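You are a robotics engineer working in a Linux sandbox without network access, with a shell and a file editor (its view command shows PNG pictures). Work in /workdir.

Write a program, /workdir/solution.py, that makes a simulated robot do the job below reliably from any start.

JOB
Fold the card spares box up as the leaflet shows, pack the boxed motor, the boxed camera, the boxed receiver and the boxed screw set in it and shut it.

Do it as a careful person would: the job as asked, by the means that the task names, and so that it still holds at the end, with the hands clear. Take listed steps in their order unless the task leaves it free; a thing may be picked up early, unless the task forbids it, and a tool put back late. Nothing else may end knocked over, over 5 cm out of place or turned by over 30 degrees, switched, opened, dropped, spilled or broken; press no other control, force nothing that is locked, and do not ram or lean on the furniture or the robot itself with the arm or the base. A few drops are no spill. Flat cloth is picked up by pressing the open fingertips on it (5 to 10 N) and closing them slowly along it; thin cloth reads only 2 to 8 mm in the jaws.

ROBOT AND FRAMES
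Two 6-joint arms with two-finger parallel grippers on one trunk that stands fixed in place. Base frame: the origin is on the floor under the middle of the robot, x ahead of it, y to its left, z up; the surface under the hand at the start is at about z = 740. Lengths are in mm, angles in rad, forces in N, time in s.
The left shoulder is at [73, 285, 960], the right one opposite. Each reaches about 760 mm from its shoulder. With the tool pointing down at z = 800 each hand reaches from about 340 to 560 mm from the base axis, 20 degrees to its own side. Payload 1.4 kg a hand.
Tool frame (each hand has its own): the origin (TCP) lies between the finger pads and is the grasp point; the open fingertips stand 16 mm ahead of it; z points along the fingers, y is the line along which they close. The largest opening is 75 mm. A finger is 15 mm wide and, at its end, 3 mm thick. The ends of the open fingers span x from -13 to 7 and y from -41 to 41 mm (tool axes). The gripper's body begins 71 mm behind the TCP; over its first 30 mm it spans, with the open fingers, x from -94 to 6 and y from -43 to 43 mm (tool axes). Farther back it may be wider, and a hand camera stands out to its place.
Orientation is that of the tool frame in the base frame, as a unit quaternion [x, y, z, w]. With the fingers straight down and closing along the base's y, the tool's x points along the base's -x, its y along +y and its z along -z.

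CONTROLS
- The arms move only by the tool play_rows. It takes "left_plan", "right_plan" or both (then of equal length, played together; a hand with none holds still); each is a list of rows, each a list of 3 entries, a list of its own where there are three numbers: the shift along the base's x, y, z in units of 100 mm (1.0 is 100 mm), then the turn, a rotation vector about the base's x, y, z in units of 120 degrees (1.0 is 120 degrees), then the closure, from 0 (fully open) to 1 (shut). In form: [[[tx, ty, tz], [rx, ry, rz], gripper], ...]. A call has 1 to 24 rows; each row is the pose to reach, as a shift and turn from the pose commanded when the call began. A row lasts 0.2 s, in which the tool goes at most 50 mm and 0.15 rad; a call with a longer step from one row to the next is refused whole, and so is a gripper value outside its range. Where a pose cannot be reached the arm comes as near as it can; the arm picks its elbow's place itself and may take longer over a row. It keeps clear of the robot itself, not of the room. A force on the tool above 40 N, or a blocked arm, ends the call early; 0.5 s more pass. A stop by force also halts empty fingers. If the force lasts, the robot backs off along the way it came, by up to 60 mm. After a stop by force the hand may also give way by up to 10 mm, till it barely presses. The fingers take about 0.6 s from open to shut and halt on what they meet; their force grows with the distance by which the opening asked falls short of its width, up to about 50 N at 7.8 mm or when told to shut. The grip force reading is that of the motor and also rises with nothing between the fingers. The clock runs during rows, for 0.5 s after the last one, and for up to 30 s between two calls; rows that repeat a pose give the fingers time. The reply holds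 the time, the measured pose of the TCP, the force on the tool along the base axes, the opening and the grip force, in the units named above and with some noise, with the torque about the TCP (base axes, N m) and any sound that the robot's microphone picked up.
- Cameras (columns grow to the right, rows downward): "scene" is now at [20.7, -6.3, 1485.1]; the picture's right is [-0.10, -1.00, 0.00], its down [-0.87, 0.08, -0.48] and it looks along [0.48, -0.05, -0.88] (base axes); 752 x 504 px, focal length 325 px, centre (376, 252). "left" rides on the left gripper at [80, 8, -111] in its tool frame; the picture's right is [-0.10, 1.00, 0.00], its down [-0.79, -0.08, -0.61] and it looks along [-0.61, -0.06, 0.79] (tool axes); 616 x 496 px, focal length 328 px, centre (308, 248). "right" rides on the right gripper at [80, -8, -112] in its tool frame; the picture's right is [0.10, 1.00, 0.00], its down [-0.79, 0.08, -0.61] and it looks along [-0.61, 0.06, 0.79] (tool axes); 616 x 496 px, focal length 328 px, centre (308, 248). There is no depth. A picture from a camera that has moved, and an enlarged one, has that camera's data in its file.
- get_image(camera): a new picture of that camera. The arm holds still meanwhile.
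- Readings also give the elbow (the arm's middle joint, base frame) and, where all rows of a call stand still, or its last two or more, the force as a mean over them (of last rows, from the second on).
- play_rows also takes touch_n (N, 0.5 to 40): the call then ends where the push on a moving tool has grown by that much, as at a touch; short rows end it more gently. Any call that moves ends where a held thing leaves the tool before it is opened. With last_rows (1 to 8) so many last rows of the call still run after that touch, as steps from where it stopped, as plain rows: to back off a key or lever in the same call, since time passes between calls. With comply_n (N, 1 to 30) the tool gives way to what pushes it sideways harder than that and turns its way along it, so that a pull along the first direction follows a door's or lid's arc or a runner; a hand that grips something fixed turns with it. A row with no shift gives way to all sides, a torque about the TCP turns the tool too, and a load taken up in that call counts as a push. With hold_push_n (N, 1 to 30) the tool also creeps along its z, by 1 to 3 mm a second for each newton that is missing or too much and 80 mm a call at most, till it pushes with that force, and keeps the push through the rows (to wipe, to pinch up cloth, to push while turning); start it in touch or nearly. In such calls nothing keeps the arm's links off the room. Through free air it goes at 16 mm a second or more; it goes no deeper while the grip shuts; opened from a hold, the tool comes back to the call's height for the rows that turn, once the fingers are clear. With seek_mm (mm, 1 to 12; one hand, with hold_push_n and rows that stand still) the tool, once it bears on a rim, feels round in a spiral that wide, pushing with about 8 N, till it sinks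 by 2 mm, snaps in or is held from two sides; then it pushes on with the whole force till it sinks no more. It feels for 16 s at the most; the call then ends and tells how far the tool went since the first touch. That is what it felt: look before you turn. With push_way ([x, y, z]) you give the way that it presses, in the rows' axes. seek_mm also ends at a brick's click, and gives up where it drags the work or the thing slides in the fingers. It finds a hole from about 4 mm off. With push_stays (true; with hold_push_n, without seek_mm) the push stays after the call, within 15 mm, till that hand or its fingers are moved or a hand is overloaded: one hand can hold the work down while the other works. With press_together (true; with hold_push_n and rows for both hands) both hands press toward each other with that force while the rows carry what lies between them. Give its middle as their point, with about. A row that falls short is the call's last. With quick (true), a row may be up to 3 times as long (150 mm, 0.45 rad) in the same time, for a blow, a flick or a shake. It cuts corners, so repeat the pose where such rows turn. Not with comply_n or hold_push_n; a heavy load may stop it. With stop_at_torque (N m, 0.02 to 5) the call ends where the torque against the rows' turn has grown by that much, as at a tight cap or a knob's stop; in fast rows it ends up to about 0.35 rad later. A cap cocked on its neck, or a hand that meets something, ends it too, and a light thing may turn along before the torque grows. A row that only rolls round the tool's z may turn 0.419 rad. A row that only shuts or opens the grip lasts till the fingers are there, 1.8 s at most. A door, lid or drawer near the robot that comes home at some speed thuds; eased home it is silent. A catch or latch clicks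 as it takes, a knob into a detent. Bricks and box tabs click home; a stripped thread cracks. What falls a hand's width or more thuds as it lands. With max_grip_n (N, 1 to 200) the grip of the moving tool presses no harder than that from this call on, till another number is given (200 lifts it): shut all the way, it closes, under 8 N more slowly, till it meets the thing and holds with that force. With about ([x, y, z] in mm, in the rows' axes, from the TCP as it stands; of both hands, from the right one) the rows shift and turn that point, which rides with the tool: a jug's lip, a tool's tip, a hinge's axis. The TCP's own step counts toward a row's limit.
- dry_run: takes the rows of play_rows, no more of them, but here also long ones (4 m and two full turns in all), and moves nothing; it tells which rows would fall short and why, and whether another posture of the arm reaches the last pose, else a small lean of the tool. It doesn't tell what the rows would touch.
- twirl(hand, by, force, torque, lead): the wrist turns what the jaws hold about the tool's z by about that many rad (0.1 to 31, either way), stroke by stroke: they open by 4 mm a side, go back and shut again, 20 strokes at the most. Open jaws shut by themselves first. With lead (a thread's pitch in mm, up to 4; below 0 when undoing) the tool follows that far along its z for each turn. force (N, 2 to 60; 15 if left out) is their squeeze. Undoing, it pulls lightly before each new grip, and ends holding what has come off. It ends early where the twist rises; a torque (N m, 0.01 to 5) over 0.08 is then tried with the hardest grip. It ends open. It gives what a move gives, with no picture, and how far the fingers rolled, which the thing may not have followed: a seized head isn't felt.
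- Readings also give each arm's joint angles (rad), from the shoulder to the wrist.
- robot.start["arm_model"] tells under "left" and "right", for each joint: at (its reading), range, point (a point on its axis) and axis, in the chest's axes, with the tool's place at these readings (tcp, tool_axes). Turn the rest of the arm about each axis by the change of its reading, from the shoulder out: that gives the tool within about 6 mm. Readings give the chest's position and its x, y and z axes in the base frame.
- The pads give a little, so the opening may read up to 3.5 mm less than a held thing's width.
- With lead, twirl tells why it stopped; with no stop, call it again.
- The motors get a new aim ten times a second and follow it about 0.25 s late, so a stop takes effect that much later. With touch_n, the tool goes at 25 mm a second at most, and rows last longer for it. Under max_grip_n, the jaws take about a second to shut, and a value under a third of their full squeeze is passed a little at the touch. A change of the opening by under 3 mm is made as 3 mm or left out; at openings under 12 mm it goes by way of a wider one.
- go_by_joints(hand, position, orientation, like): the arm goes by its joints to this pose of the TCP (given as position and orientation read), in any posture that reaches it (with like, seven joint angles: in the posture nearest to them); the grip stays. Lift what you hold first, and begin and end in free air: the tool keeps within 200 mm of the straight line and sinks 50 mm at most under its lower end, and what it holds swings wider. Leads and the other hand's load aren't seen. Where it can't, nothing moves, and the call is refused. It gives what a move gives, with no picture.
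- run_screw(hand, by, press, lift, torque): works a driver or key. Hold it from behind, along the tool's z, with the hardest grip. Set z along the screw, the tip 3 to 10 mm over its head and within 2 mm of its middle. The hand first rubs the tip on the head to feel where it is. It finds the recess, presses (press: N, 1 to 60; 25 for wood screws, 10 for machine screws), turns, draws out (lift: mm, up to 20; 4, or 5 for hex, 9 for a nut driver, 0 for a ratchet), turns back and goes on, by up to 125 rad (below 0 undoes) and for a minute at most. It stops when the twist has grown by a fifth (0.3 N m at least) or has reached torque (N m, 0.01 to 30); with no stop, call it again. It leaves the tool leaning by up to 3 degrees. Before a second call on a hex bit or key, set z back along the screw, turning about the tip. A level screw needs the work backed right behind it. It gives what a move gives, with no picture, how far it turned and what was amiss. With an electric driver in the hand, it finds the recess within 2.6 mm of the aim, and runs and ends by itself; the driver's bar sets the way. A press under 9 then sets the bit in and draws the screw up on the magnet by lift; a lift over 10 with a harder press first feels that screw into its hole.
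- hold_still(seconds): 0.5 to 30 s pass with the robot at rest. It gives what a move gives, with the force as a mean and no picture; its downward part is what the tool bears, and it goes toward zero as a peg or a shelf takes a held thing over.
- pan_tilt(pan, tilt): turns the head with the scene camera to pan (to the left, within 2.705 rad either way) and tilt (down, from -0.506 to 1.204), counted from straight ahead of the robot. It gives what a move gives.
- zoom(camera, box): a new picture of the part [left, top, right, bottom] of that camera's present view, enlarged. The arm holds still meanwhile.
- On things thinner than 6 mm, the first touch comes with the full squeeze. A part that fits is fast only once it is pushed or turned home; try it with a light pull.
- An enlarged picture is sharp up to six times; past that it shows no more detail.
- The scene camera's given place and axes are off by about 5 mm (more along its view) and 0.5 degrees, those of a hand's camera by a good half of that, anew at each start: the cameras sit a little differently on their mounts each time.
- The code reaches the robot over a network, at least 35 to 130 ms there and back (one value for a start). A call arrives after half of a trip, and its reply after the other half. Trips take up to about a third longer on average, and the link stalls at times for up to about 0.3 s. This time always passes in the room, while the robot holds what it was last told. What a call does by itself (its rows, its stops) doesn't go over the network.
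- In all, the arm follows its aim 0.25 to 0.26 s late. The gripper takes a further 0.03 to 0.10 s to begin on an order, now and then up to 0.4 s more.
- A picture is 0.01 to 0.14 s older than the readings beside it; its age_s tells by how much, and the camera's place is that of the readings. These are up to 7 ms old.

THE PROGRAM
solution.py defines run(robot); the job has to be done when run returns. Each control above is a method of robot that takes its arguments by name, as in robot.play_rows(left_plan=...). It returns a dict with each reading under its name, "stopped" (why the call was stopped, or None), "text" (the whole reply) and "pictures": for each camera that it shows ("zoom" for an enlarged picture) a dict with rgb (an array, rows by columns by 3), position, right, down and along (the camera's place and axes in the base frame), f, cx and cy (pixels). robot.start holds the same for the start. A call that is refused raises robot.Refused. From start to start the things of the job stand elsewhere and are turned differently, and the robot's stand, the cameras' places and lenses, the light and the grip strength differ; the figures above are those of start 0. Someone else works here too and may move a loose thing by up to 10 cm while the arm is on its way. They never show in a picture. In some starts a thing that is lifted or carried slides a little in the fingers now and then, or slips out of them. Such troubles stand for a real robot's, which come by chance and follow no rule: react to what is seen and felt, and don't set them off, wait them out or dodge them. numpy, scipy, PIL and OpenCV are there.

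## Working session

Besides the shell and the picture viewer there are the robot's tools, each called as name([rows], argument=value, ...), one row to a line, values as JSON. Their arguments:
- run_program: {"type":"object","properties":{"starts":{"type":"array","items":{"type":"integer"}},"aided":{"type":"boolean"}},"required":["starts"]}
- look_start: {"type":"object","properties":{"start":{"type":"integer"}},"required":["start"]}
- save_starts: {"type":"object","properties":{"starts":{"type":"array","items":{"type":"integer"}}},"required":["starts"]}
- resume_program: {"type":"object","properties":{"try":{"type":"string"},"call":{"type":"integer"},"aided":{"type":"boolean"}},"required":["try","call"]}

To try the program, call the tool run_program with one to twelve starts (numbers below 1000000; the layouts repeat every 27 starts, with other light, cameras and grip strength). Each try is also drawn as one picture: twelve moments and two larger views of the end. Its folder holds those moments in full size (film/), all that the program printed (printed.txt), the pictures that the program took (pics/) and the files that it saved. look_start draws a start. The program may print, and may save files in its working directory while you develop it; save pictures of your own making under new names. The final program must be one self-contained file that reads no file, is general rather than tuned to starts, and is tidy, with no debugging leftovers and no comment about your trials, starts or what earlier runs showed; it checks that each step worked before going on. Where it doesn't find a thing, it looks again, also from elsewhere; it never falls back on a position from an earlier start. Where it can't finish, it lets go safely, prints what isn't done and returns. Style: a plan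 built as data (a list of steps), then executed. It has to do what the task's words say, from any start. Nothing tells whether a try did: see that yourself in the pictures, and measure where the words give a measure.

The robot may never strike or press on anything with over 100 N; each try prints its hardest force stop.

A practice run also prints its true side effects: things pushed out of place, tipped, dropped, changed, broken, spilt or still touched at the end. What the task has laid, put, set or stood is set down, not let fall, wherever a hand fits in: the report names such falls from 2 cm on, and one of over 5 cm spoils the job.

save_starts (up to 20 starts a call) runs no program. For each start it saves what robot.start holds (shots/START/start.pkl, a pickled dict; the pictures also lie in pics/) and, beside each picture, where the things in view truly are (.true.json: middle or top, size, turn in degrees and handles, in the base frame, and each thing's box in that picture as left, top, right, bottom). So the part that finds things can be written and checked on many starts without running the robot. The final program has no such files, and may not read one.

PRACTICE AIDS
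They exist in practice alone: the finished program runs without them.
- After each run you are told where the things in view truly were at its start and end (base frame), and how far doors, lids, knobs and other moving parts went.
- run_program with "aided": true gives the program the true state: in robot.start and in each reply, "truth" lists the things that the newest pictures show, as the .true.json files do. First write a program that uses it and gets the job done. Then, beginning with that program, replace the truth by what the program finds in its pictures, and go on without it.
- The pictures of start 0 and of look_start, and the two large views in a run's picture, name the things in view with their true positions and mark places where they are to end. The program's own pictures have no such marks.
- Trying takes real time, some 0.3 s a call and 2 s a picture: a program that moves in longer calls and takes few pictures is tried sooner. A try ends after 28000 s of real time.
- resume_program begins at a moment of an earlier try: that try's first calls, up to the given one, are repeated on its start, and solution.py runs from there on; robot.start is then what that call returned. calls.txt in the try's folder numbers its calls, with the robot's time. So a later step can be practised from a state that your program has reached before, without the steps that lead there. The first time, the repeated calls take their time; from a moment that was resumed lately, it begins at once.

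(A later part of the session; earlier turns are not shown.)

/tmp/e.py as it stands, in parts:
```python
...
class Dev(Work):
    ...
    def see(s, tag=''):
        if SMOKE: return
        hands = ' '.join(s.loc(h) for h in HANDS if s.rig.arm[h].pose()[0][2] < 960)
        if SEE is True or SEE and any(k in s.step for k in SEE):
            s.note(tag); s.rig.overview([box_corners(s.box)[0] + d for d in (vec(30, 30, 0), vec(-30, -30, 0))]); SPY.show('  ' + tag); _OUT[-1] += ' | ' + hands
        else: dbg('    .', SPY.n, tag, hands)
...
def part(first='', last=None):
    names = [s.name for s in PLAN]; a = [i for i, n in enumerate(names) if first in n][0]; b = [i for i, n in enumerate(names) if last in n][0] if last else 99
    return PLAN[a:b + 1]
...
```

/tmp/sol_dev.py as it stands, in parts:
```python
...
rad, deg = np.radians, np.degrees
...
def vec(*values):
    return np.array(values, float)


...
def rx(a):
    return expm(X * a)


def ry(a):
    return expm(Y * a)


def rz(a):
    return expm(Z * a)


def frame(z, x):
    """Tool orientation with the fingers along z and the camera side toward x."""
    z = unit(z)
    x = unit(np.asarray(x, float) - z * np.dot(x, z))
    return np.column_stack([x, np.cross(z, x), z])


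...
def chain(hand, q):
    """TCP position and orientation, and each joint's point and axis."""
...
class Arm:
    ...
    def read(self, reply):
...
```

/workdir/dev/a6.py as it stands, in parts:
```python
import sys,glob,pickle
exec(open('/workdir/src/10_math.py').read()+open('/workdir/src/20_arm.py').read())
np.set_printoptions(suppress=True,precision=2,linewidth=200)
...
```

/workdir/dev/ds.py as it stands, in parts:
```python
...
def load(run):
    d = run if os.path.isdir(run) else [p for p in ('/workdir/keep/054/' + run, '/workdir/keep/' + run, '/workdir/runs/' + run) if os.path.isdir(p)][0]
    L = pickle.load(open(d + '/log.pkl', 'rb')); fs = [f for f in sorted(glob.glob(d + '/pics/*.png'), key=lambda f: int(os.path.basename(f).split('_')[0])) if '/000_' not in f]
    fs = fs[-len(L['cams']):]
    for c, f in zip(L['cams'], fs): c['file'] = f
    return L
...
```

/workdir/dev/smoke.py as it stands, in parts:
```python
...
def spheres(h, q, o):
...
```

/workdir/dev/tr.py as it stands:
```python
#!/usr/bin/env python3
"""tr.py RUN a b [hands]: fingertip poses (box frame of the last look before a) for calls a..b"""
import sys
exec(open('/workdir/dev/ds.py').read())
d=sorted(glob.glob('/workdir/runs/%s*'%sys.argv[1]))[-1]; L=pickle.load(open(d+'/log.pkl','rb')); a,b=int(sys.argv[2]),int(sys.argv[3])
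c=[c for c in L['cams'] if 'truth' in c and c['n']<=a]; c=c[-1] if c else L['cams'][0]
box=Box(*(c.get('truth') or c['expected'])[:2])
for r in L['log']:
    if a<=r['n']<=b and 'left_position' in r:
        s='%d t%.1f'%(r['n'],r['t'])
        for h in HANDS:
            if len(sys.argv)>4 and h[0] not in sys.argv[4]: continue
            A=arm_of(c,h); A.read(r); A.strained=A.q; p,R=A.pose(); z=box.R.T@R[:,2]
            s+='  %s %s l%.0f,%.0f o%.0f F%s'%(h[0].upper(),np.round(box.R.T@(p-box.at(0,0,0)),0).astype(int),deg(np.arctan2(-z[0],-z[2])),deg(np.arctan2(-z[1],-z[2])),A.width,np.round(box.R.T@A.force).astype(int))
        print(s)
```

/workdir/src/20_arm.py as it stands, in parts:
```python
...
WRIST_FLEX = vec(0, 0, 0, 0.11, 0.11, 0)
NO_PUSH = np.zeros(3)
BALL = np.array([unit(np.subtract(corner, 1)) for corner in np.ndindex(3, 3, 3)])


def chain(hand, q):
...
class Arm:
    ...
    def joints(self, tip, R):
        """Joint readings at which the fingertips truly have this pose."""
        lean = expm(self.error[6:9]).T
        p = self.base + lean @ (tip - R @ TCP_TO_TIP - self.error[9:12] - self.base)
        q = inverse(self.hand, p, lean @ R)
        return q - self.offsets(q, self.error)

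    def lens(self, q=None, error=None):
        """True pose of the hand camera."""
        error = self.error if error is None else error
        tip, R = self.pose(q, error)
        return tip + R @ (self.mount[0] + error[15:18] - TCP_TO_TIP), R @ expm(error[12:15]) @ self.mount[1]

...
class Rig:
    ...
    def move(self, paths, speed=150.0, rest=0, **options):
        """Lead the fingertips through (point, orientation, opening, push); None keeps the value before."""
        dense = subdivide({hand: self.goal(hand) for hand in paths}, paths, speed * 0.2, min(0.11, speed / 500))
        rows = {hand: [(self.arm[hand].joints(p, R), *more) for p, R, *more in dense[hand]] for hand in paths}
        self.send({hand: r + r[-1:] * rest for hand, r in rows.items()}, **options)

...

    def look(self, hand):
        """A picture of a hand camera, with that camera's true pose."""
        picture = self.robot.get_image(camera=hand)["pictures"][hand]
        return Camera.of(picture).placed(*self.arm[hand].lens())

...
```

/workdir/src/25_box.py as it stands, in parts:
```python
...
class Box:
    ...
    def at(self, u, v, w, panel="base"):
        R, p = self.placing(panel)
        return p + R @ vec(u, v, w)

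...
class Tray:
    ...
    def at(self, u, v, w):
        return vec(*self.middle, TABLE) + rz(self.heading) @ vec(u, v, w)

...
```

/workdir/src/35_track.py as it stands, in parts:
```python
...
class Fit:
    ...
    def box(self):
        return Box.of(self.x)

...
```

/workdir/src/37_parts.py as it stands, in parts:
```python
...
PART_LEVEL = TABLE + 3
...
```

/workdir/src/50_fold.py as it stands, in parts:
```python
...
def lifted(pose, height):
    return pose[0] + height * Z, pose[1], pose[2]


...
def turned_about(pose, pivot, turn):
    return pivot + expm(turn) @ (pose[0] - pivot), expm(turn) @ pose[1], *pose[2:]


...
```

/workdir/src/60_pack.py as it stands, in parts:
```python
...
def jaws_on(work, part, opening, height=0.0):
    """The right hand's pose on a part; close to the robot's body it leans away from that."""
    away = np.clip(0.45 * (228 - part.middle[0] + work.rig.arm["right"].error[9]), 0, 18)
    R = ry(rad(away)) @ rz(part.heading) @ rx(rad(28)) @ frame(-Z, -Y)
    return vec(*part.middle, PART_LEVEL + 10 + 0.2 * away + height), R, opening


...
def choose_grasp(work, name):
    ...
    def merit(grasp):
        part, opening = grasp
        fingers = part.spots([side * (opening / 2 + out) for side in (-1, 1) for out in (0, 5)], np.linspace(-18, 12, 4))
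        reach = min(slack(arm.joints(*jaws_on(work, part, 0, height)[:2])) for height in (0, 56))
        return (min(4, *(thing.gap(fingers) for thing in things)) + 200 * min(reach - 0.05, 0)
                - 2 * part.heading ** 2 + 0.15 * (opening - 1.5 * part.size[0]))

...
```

```bash
cd /workdir && export OMP_NUM_THREADS=1 OPENBLAS_NUM_THREADS=1; cat > /tmp/b2.py <<'E'
exec(open('/workdir/dev/ds.py').read())
L=pickle.load(open('/workdir/runs/068_start20/log.pkl','rb'))
print(L['cams'][-1]['error']['right'][6:12], deg(L['cams'][-1]['error']['right'][:6]))
for r in L['log']:
    if 379<=r['n']<=393 and 'right_position' in r:
        h='right'; q=np.delete(np.array(r[h+'_joint angles']),2); p,R=chain(h,q)[:2]
        c=spheres(h,q,r[h+'_width']); cl=np.hypot(np.maximum(c[:,0]-147,0),np.maximum(c[:,2]-893,0))-c[:,3]; cl=cl[:-3]; i=cl.argmin()
        print(r['n'],r['name'],r['t'],'tcp',p.round(),'z',R[:,2].round(2).tolist(),'w',r['right_width'],'clear %.0f'%cl[i],'at',c[i].round(),'tool',(R.T@(c[i,:3]-p)).round(), 'q',deg(q).round())
E
python3 /tmp/b2.py | cut -c1-250; sed -n '/# 382/,/# 391/p' runs/068_start20/out.txt | cut -c1-200 | head -4; sed -n 380,392p runs/068_start20/calls.txt
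```

```text
[-0.   0.  -0.  -0.8  5.  -1.5] [-0.  -0.6  0.5  2.2 -1.1 -4.3]
380 play_rows 987.7 tcp [ 309. -349. 1003.] z [0.24, -0.02, -0.97] w 0.0 clear 185 at [ 307. -352.  986.    0.] tool [ 6. -3. 16.] q [-11.  -7. 105.  68.  89.  -8.]
381 play_rows 991.6 tcp [ 215. -166.  845.] z [-0.12, 0.47, -0.87] w 68.2 clear 26 at [ 173. -183.  875.    0.] tool [  6.  45. -29.] q [ 28.  -8. 145.  36.  62. -55.]
382 play_rows 993.0 tcp [ 215. -163.  822.] z [-0.12, 0.48, -0.87] w 68.2 clear 27 at [ 174. -180.  852.    0.] tool [  6.  45. -29.] q [ 28.  -4. 148.  28.  61. -55.]
383 play_rows 993.8 tcp [ 217. -162.  822.] z [-0.12, 0.48, -0.87] w 68.2 clear 28 at [ 175. -180.  851.    0.] tool [  6.  45. -29.] q [ 28.  -4. 148.  28.  61. -55.]
384 play_rows 994.8 tcp [ 217. -162.  822.] z [-0.12, 0.48, -0.87] w 68.2 clear 28 at [ 175. -180.  851.    0.] tool [  6.  45. -29.] q [ 28.  -4. 148.  28.  61. -55.]
386 play_rows 997.3 tcp [ 216. -163.  821.] z [-0.12, 0.48, -0.87] w 68.2 clear 27 at [ 174. -180.  851.    0.] tool [  6.  45. -29.] q [ 28.  -4. 148.  28.  61. -55.]
387 play_rows 998.2 tcp [ 216. -163.  821.] z [-0.12, 0.48, -0.87] w 68.2 clear 27 at [ 174. -180.  851.    0.] tool [  6.  45. -29.] q [ 28.  -4. 148.  28.  61. -55.]
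388 play_rows 999.0 tcp [ 216. -163.  821.] z [-0.12, 0.48, -0.87] w 68.2 clear 27 at [ 174. -180.  851.    0.] tool [  6.  45. -29.] q [ 28.  -4. 148.  28.  61. -55.]
389 play_rows 999.8 tcp [ 216. -163.  821.] z [-0.12, 0.48, -0.87] w 68.2 clear 27 at [ 174. -180.  851.    0.] tool [  6.  45. -29.] q [ 28.  -4. 148.  28.  61. -55.]
390 play_rows 1000.6 tcp [ 216. -163.  821.] z [-0.12, 0.48, -0.87] w 68.2 clear 27 at [ 174. -180.  851.    0.] tool [  6.  45. -29.] q [ 28.  -4. 148.  28.  61. -55.]
391 play_rows 1001.4 tcp [ 216. -162.  821.] z [-0.12, 0.48, -0.87] w 68.2 clear 28 at [ 175. -180.  851.    0.] tool [  6.  45. -29.] q [ 28.  -4. 148.  28.  61. -55.]
392 play_rows 1007.8 tcp [ 215. -162.  821.] z [-0.12, 0.48, -0.87] w 0.0 clear 31 at [ 178. -203.  885.    0.] tool [ 10.  45. -71.] q [ 28.  -4. 148.  28.  61. -55.]
393 play_rows 1010.6 tcp [ 228. -175.  912.] z [-0.1, 0.48, -0.87] w 0.0 clear 76 at [ 223. -173.  896.    0.] tool [ 6.  3. 16.] q [ 24. -14. 133.  55.  61. -60.]
  # 382 right hand out of reach, approached as far as the arm can: row 4 (row 4: the arm would meet the robot's body; short by 4.0 mm and 0.0 rad)
  # 383 right hand out of reach, approached as far as the arm can: row 1 (row 1: the arm would meet the robot's body; short by 5.0 mm and 0.0 rad)
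  # 386 right hand out of reach, approached as far as the arm can: row 1 (row 1: the arm would meet the robot's body; short by 6.0 mm and 0.0 rad)
  # 387 right hand out of reach, approached as far as the arm can: row 1 (row 1: the arm would meet the robot's body; short by 8.0 mm and 0.0 rad)
380 987.7 s play_rows
381 991.6 s play_rows
382 993.0 s play_rows
383 993.8 s play_rows
384 994.8 s play_rows
385 994.9 s get_image
386 997.3 s play_rows
387 998.2 s play_rows
388 999.0 s play_rows
389 999.8 s play_rows
390 1000.6 s play_rows
391 1001.4 s play_rows
392 1007.8 s play_rows
```

```bash
cd /workdir && export OMP_NUM_THREADS=1 OPENBLAS_NUM_THREADS=1; ALL=1 dev/oo 068_start20 'raise the front wall 0' 220 | head -16; python3 dev/tr.py 068_start20 150 160; sed -n '/^def raise_front/,/^def straighten/p' src/50_fold.py; ALL=1 dev/oo 062_start9 'raise the front wall 0' 220 | head -8
```

```text
M raise the front wall 0
 # 157 stopped in row 6 (left hand): the force on the tool passed its limit at 40 N (the readings are from after the stop); the commanded pose is now the measured one
FAILED raise the front wall stopped in row 6 (left hand): the force on the tool passed its limit at 40 N (the readings are from after the stop); the commanded pose is now the measured one
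163 LOOK 370,61,-2 m0.71 err -2,-1,-0.0 F=-0 top=-0 in=-0 B=2 lid=1 tk=-1 L=71 lfe=73 lbe=73 lw=0 R=70 rfe=81 rbe=87 rw=-0
M raise the front wall 1
 . 173 under L [-159 80 5] l0,38 o0.0 F[0 5 4] R [ -10 -107 65] l-2,-19 o2.2 F[-3 -1 0]
 . 176 rests L [-158 80 5] l0,38 o0.0 F[0 1 2] R [ -19 -120 129] l-9,-20 o30.0 F[ 0 0 -1]
 . 180 held L [-161 78 4] l1,38 o0.0 F[ 1 2 -4] R [ 0 -31 0] l-4,-25 o74.6 F[ 1 1 23]
 . 181 35 L [-144 78 36] l-1,38 o0.0 F[-4 9 -3] R [ 0 -31 0] l-4,-25 o74.6 F[ 1 0 24]
 . 182 70 L [-85 68 87] l-4,35 o0.0 F[-2 -1 -3] R [ 0 -31 0] l-4,-25 o74.6 F[ 0 1 24]
 . 183 over L [-75 60 78] l6,28 o0.0 F[-13 3 13] R [ 0 -31 0] l-4,-25 o74.4 F[ 4 2 22]
187 LOOK 361,52,-2 m0.73 err -1,0,-0.4 F=51 R=73 
M set the sides upright 0
 . 191 upright L [-15 101 28] l0,30 o0.0 F[-1 5 -2] R [ -15 -101 26] l-1,-31 o0.0 F[-2 -6 0]
195 LOOK 362,51,-1 m0.79 err -2,-0,0.1 L=86 lfe=84 R=88 rfe=85 
M roll the inner wall over 0
150 t397.2  L [-91 281 249] l-13,-1 o0 F[ 0 -1 -1]  R [ -27 -115   67] l-10,-16 o30 F[1 0 2]
151 t398.8  L [-91 281 249] l-13,-1 o0 F[ 0 -1 -2]  R [ -16 -105   27] l-10,-16 o30 F[-2 -2  0]
152 t400.7  L [-91 281 249] l-13,-1 o0 F[ 1  0 -1]  R [ -14 -103   27] l-11,-16 o2 F[-3 -3  1]
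153 t402.3  L [-91 281 249] l-13,-1 o0 F[ 0 -1 -2]  R [ -11 -105   65] l-3,-16 o2 F[-3 -1  0]
154 t403.1  L [-91 281 250] l-13,-1 o0 F[ 0 -1 -1]  R [ -13 -106   66] l-2,-16 o2 F[-4 -2  0]
155 t407.9  L [-159  124  118] l0,38 o0 F[-1  1  2]  R [ -13 -106   66] l-2,-16 o2 F[-3 -2  0]
156 t409.9  L [-149  125   12] l-1,38 o0 F[-2  0  2]  R [ -13 -106   66] l-2,-16 o2 F[-3 -3 -1]
157 t411.7  L [-157   96    6] l-1,38 o0 F[ 1 -1  1]  R [ -13 -106   67] l-2,-16 o2 F[ 0  0 -1]
158 t414.6  L [-159  118   90] l-1,38 o0 F[ 0 -2 -2]  R [ -13 -106   67] l-2,-16 o2 F[0 1 0]
159 t417.4  L [-161  117   91] l-0,38 o0 F[ 0  0 -2]  R [ -14 -113  155] l-2,-16 o24 F[ 0  0 -2]
160 t422.2  L [-98 281 247] l-12,-2 o0 F[-2  0 -1]  R [ -59 -410  246] l-12,-1 o0 F[ 1  1 -2]
def raise_front(work):
    """Tip the box by its right side, put a finger under the front flap, and push the flap up and over."""
    rig, box = work.rig, work.box
    grip, angle = (15, 26, 10, 1), box.folds["right side"]

    def pin(folds, spot, depth, lean, push):
        R = box.R @ rx(-rad(lean)) @ frame(-Z, -Y)
        point = rolled(box, *folds).at(*spot, 0, "inner wall")
        edge = (FINGER_EDGE * np.cos(rad(min(sum(folds), 90))), (3 + 0.12 * depth) * min(1, sum(folds) / 45), -depth)
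        return contact(point, R, edge * vec(1, np.sign(R[:, 1] @ box.R[:, 0]), 1), 0.0, box.R @ vec(*push))

    take_hold(work, "right", "right side", grip, angle)
    held = rig.goal("right")
    rig.move({"right": [turned_about(held, box.at(270, 0, 0), box.R[:, 1] * rad(8))]}, 40)
    under = pin((11, 4, 4), (-155, 83), 14, 38, (0, 0, 0))
    approach(rig, {"left": (under[0] + box.R @ vec(0, 45, 8), *under[1:])})
    rig.move({"left": [under]}, 40)
    work.see("under")
    rig.move({"right": [turned_about(held, box.at(270, 0, 0), box.R[:, 1] * rad(2))]}, 30)
    let_go(work, "right")
    box = box.moved(box.middle - box.R[:2, :2] @ vec(4, 6), box.heading)
    work.see("rests")
    hold = hold_pose(box, "right", 10, -25, 27, 10)
    approach(rig, {"right": lifted(hold, 30)})
    rig.move({"right": [lifted(hold, 12)] + [pushing(hold, -20 * share * Z) for share in np.linspace(0, 1, 8)],
              "left": [under] + [pushing(under, box.R @ vec(0, -4, 2) * share) for share in np.linspace(0.3, 1, 8)]}, 30)
    work.see("held")
    rig.move({"left": [pin((20, 8, 8), (-155, 92.5), 18, 38, (1.5, -4, 5)),
                       pin((35, 10, 10), (-158, 92.5), 24, 38, (3.5, -3, 4))]}, 40)
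    work.see("35")
    rig.move({"left": [pin((50, 10, 10), (-162, 92.5), 26, 38, (5, -1.5, 2.5)),
                       pin((70, 10, 10), (-162, 72), 0, 35, (5.5, 0, 0))]}, 40)
    work.see("70")
    rig.move({"left": [pin((88, 15, 15), (-162, 70), 0, 30, (8, 0, -3)),
                       pin((90, 30, 30), (-162, 70), 0, 25, (7, 0, -9))]}, 40, rest=3)
    work.see("over")
    rig.move({"left": [pin((75, 35, 35), (-162, 70), 0, 25, (3, 0, -5)), pin((45, 20, 20), (-162, 70), 0, 25, (0, 0, 0)),
                       pin((30, 20, 20), (-175, 80), 0, 25, (0, 0, 0))]}, 60)
    let_up(rig, HANDS, 60)
    work.box = rolled(box, 50, 1, 1)


def straighten_sides(work):
M raise the front wall 0
 # 157 stopped in row 6 (left hand): the force on the tool passed its limit at 40 N (the readings are from after the stop); the commanded pose is now the measured one
FAILED raise the front wall stopped in row 6 (left hand): the force on the tool passed its limit at 40 N (the readings are from after the stop); the commanded pose is now the measured one
163 LOOK 380,71,-5 m0.63 err -1,0,-0.1 F=-0 top=-0 in=-0 B=3 lid=2 tk=-4 L=74 lfe=72 lbe=84 lw=-0 R=72 rfe=83 rbe=88 rw=-0
M raise the front wall 1
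 . 173 under L [-159 82 6] l0,38 o0.0 F[0 3 3] R [ -7 -106 66] l-3,-18 o2.0 F[-2 0 0]
 . 176 rests L [-158 81 6] l-0,38 o0.0 F[-1 6 10] R [ -19 -120 127] l-9,-18 o30.3 F[ 0 0 -2]
 . 180 held L [-160 78 6] l1,38 o0.0 F[0 6 0] R [ -3 -29 0] l-3,-26 o74.8 F[-2 0 20]Exception ignored on flushing sys.stdout:
BrokenPipeError: [Errno 32] Broken pipe
```

```bash
cd /workdir && export OMP_NUM_THREADS=1 OPENBLAS_NUM_THREADS=1; cat > /tmp/b3.py <<'E'
exec(open('/workdir/dev/ds.py').read())
import sys
for run,ns in (('068_start20',(155,156,157,158,172,173)),('062_start9',(155,156,157,172,173)),('068_start6',None),('068_start13',None),('068_start15',None),('068_start21',None),('068_start24',None),('068_start17',None)):
    L=pickle.load(open('/workdir/runs/%s/log.pkl'%run,'rb'))
    if ns is None:
        import re; t=open('/workdir/runs/%s/out.txt'%run).read(); n=int(re.search(r'(\d+) under',t).group(1)); ns=(n,)
    e=L['cams'][-1]['error']['left']; print(run,e[9:12],deg(e[:6]))
    for r in L['log']:
        if r['n'] in ns and 'left_position' in r:
            h='left'; q=np.delete(np.array(r[h+'_joint angles']),2); p,R=chain(h,q)[:2]
            c=spheres(h,q,r[h+'_width']); cl=np.hypot(np.maximum(c[:,0]-147,0),np.maximum(c[:,2]-893,0))-c[:,3]; cl=cl[:-3]; i=cl.argmin()
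            print(' ',r['n'],'tcp',p.round(),'clear %.0f'%cl[i],'tool',(R.T@(c[i,:3]-p)).round(), 'q',deg(q).round(),'F',r['left_force'],'T',r['left_torque'])
E
python3 /tmp/b3.py | cut -c1-250; grep -n "157" runs/068_start20/printed.txt | head -3
```

```text
068_start20 [-24.2   1.9   4.9] [ 0.   0.3  0.4 -5.6 -0.5 -4.2]
  155 tcp [240. 199. 871.] clear 48 tool [-94.  45. -71.] q [-11.   5. 144.  47.  54.  77.] F [-0.5, 1.5, 1.6] T [0.03, 0.06, -0.05]
  156 tcp [249. 199. 763.] clear 56 tool [-94.  45. -71.] q [-10.  33. 147.  14.  53.  78.] F [-1.7, 0.5, 2.0] T [0.04, -0.01, -0.06]
  157 tcp [240. 172. 755.] clear 45 tool [-94.  45. -71.] q [ -3.  34. 152.   3.  52.  88.] F [0.5, -1.0, 0.7] T [-0.01, -0.02, 0.01]
  158 tcp [240. 193. 842.] clear 46 tool [-94.  45. -71.] q [-10.  10. 149.  36.  53.  79.] F [-0.3, -1.8, -1.9] T [-0.04, 0.01, 0.04]
  172 tcp [243. 199. 765.] clear 49 tool [-94.  45. -71.] q [-11.  32. 148.  15.  53.  77.] F [-1.2, -0.7, 2.5] T [0.06, 0.0, -0.03]
  173 tcp [230. 158. 753.] clear 37 tool [-94.  45. -71.] q [  1.  33. 154.  -1.  52.  93.] F [0.1, 4.7, 4.1] T [0.11, 0.0, -0.08]
062_start9 [-11.2  -5.    3.8] [-0.  -0.   0.6 -2.3 -1.5  1.2]
  155 tcp [246. 226. 868.] clear 68 tool [-42.  45. -71.] q [-16.  10. 138.  51.  57.  60.] F [0.9, 0.4, 1.8] T [0.03, 0.01, -0.05]
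  156 tcp [253. 227. 761.] clear 68 tool [ 10.  45. -71.] q [-16.  35. 141.  23.  57.  61.] F [-1.6, -1.1, 2.4] T [-0.01, 0.01, -0.03]
  157 tcp [245. 188. 755.] clear 59 tool [ 10.  45. -71.] q [ -6.  34. 148.  10.  54.  73.] F [-0.8, -1.1, 1.1] T [-0.01, -0.03, 0.05]
  172 tcp [246. 224. 762.] clear 60 tool [ 10.  45. -71.] q [-16.  34. 144.  20.  56.  62.] F [-1.9, -0.1, 2.4] T [0.05, 0.02, -0.07]
  173 tcp [236. 183. 753.] clear 51 tool [ 10.  45. -71.] q [ -5.  34. 150.   7.  54.  75.] F [0.0, 3.1, 2.8] T [0.04, -0.04, -0.02]
068_start6 [14.3  1.8  0.3] [ 0.  -0.2  1.1  1.8  0.   2.7]
  157 tcp [237. 243. 754.] clear 49 tool [ 10.  45. -71.] q [-22.  36. 144.  20.  57.  52.] F [0.3, 6.1, 1.5] T [0.1, 0.04, -0.07]
068_start13 [2.5 7.7 0.4] [ 0.   0.1  1.  -0.9 -0.1  4. ]
  158 tcp [245. 279. 757.] clear 63 tool [ 10.  45. -71.] q [-27.  40. 133.  35.  62.  40.] F [1.2, 2.0, -2.0] T [0.05, 0.05, -0.07]
068_start15 [13.2 -4.2 -0.1] [-0.   0.2  0.5  2.2  1.4 -0.9]
  157 tcp [250. 256. 758.] clear 61 tool [ 10.  45. -71.] q [-24.  36. 141.  23.  58.  52.] F [0.8, 6.3, 2.2] T [0.03, 0.06, -0.05]
068_start21 [-10.    5.7   3.1] [ 0.   0.3  0.2 -4.5  0.3 -0.6]
  157 tcp [244. 275. 765.] clear 61 tool [ 10.  45. -71.] q [-29.  40. 134.  36.  60.  48.] F [1.1, 2.1, -1.3] T [0.04, 0.03, -0.07]
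068_start24 [ 4.9 -9.6  0.2] [-0.   0.7  0.9  1.4  0.7 -1.8]
  157 tcp [253. 219. 756.] clear 68 tool [ 10.  45. -71.] q [-14.  36. 141.  20.  56.  60.] F [0.5, 4.6, 0.8] T [0.1, 0.02, -0.02]
068_start17 [ 5.6 -2.3  1. ] [-0.   0.5  0.3 -0.2 -0.4 -2.1]
  157 tcp [246. 200. 756.] clear 61 tool [ 10.  45. -71.] q [-10.  34. 146.  14.  54.  70.] F [0.7, 3.3, -0.1] T [0.06, 0.02, -0.03]
```

```bash
cd /workdir && python3 - <<'E'
import re
def sub(f,a,b,n=1):
    t=open(f).read(); assert t.count(a)>=1,(f,a); open(f,'w').write(t.replace(a,b) if n==0 else t.replace(a,b,n))
# finger goes in above the table, then down
sub('src/50_fold.py','''    rig.move({"left": [under]}, 40)
    work.see("under")
    rig.move({"right": [turned_about(held, box.at(270, 0, 0), box.R[:, 1] * rad(2))]}, 30)''','''    rig.move({"left": [lifted(under, 8), under]}, 40)
    work.see("under")
    rig.move({"right": [turned_about(held, box.at(270, 0, 0), box.R[:, 1] * rad(2))]}, 30)''')
# clearance from the body
sub('src/20_arm.py','''NO_PUSH = np.zeros(3)
''','''NO_PUSH = np.zeros(3)
BODY_FRONT = 147.0
HAND_BULK = np.array([(10, 45, -71), (10, -45, -71), (-85, 40, -71), (-85, -40, -71), (100, 0, -115)])
''')
sub('src/20_arm.py','''    def lens(self, q=None, error=None):''','''    def body_gap(self, tip, R):
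        """How far ahead of the robot's own body the hand is at this pose, as the robot reckons it."""
        p, R = chain(self.hand, self.joints(tip, R))[:2]
        return (p + HAND_BULK @ R.T)[:, 0].min() - BODY_FRONT

    def lens(self, q=None, error=None):''')
t=open('src/20_arm.py').read(); t=re.sub(r'    def make_up\(.*?\n\n    def look','    def look',t,flags=re.S); open('src/20_arm.py','w').write(t)
sub('src/60_pack.py','''    away = np.clip(0.45 * (228 - part.middle[0] + work.rig.arm["right"].error[9]), 0, 18)
    R = ry(rad(away)) @ rz(part.heading) @ rx(rad(28)) @ frame(-Z, -Y)
    return vec(*part.middle, PART_LEVEL + 10 + 0.2 * away + height), R, opening
''','''    for away in range(0, 29, 2):
        R = ry(rad(away)) @ rz(part.heading) @ rx(rad(28)) @ frame(-Z, -Y)
        tip = vec(*part.middle, PART_LEVEL + 10 + 0.25 * away)
        if work.rig.arm["right"].body_gap(tip, R) > 42:
            break
    return tip + height * Z, R, opening
''')
sub('src/60_pack.py','''                - 2 * part.heading ** 2 + 0.15 * (opening - 1.5 * part.size[0]))''','''                - 2 * part.heading ** 2 + 0.15 * (opening - 1.5 * part.size[0]) - 10 * abs(jaws_on(work, part, 0)[1][2, 1]))''')
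E
grep -n "make_up" src/*.py; sed -n '/^SPRUNG/,/^$/p;/^EARS_IN/,/^$/p;/^LOCKED/,/^$/p' src/*.py; sed -n '/^def park/,/^$/p;/^def let_go/,/^$/p;/^def way_to/,/^$/p;/^def nearness/,/^$/p' src/*.py; sed -n '/^class Box/,$p' src/25_box.py
```

```text
LOCKED = dict(zip(FRONT, (90, 80, 100)), **{hand + part: 90 for hand in HANDS for part in (" side", " front ear")})
EARS_IN = {hand + " back ear": 90 for hand in HANDS}
EARS_IN = {hand + " back ear": 90 for hand in HANDS}
# How back wall, lid and tuck may stand after the lid has been bent over and has sprung back.
# How back wall, lid and tuck may stand after the lid has been bent over and has sprung back.
SPRUNG = [dict(zip(("back wall", "lid", "tuck"), folds)) for folds in ((44, 2, 55), (48, 28, 55), (50, 50, 45), (88, 60, 55))]
SPRUNG = [dict(zip(("back wall", "lid", "tuck"), folds)) for folds in ((44, 2, 55), (48, 28, 55), (50, 50, 45), (88, 60, 55))]
SPRUNG = [dict(zip(("back wall", "lid", "tuck"), folds)) for folds in ((44, 2, 55), (48, 28, 55), (50, 50, 45), (88, 60, 55))]



def park(rig, hands=HANDS):
    rig.travel({hand: rest_pose(hand) for hand in hands})

def let_go(work, hand, opening=30.0, distance=50.0):
    rig = work.rig
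    pose = (*rig.goal(hand)[:2], opening)
    rig.move({hand: [rig.goal(hand)[:3]]})
    withdraw(rig, hand, [pose] * 3 + [drawn_back(pose, distance), lifted(drawn_back(pose, distance), 45)])

def way_to(box, middle, heading):
    return [box.moved(box.middle + t * (middle - box.middle), box.heading + t * (heading - box.heading))
            for t in np.linspace(0, 1, 5)]

def nearness(box, middle, heading):
    """By how much the box is nearer to a place than it has to be."""
    return 16 - max(norm(box.middle - middle), 2.7 * abs(deg(box.heading - heading)))

class Box:
    """Where the box lies, and by how many degrees each crease is folded."""

    def __init__(self, middle, heading, folds=None, pitch=0.0):
        self.middle, self.heading, self.pitch = np.array(middle, float), heading, pitch
        self.folds = dict(folds or dict.fromkeys(FLAPS, 0.0))
        self.R = rz(heading)
        base, foot = self.R @ ry(-rad(pitch)), vec(-78, 0, 0)
        self.placings = {"base": (base, vec(*middle, TABLE) + (self.R - base) @ foot)}

    @classmethod
    def of(cls, numbers):
        return cls(numbers[:2], rad(numbers[2]), dict(zip(FLAPS, numbers[4:])), numbers[3])

    def numbers(self):
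        return vec(*self.middle, deg(self.heading), self.pitch, *(self.folds[panel] for panel in FLAPS))

    def folded(self, panel, angle):
        return Box(self.middle, self.heading, {**self.folds, panel: angle}, self.pitch)

    def moved(self, middle, heading):
        return Box(middle, heading, self.folds, self.pitch)

    def pitched(self, angle):
        """The box tipped forward over the foot of its front wall."""
        return Box(self.middle, self.heading, self.folds, angle)

    def placing(self, panel):
        """Turn and shift that take a panel's flat coordinates to where it is."""
        if panel not in self.placings:
            parent, crease, (du, dv), _ = PANELS[panel]
            R, p = self.placing(parent)
            turned = R @ expm(vec(dv, -du, 0) * rad(self.folds[panel]))
            self.placings[panel] = turned, p + (R - turned) @ vec(*crease, HINGE_LEVEL)
        return self.placings[panel]

    def at(self, u, v, w, panel="base"):
        R, p = self.placing(panel)
        return p + R @ vec(u, v, w)

    def crease(self, panel):
        """A panel's own frame: its crease's middle, the way out, the crease's axis, and its inner face's normal."""
        R, p = self.placing(panel)
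        out = vec(*PANELS[panel][2], 0)
        return p + R @ vec(*PANELS[panel][1], HINGE_LEVEL), R @ out, R @ np.cross(out, Z), R[:, 2]

    def pinch(self, panel, along, radius, skew, side):
        """Pose of fingers that hold a panel by its faces; skew leans the hand along the crease."""
        middle, out, axis, _ = self.crease(panel)
        return middle + along * axis + radius * out, frame(-np.cos(rad(skew)) * out - np.sin(rad(skew)) * axis, side * axis)



class Tray:
    """The square tray that holds the parts."""

    HALF, FLOOR, RIM = 100.0, 4.0, 10.0

    def __init__(self, middle, heading):
        self.middle, self.heading = np.array(middle, float), heading

    def at(self, u, v, w):
        return vec(*self.middle, TABLE) + rz(self.heading) @ vec(u, v, w)

    def gap(self, point):
        """How far a point is from the tray, seen from above."""
        return norm(np.maximum(np.abs(rz(-self.heading) @ (point - self.at(0, 0, 0)))[:2] - self.HALF, 0))

    def left_rim(self):
        return max(self.at(u, v, 0)[1] for u in (-self.HALF, self.HALF) for v in (-self.HALF, self.HALF))
```

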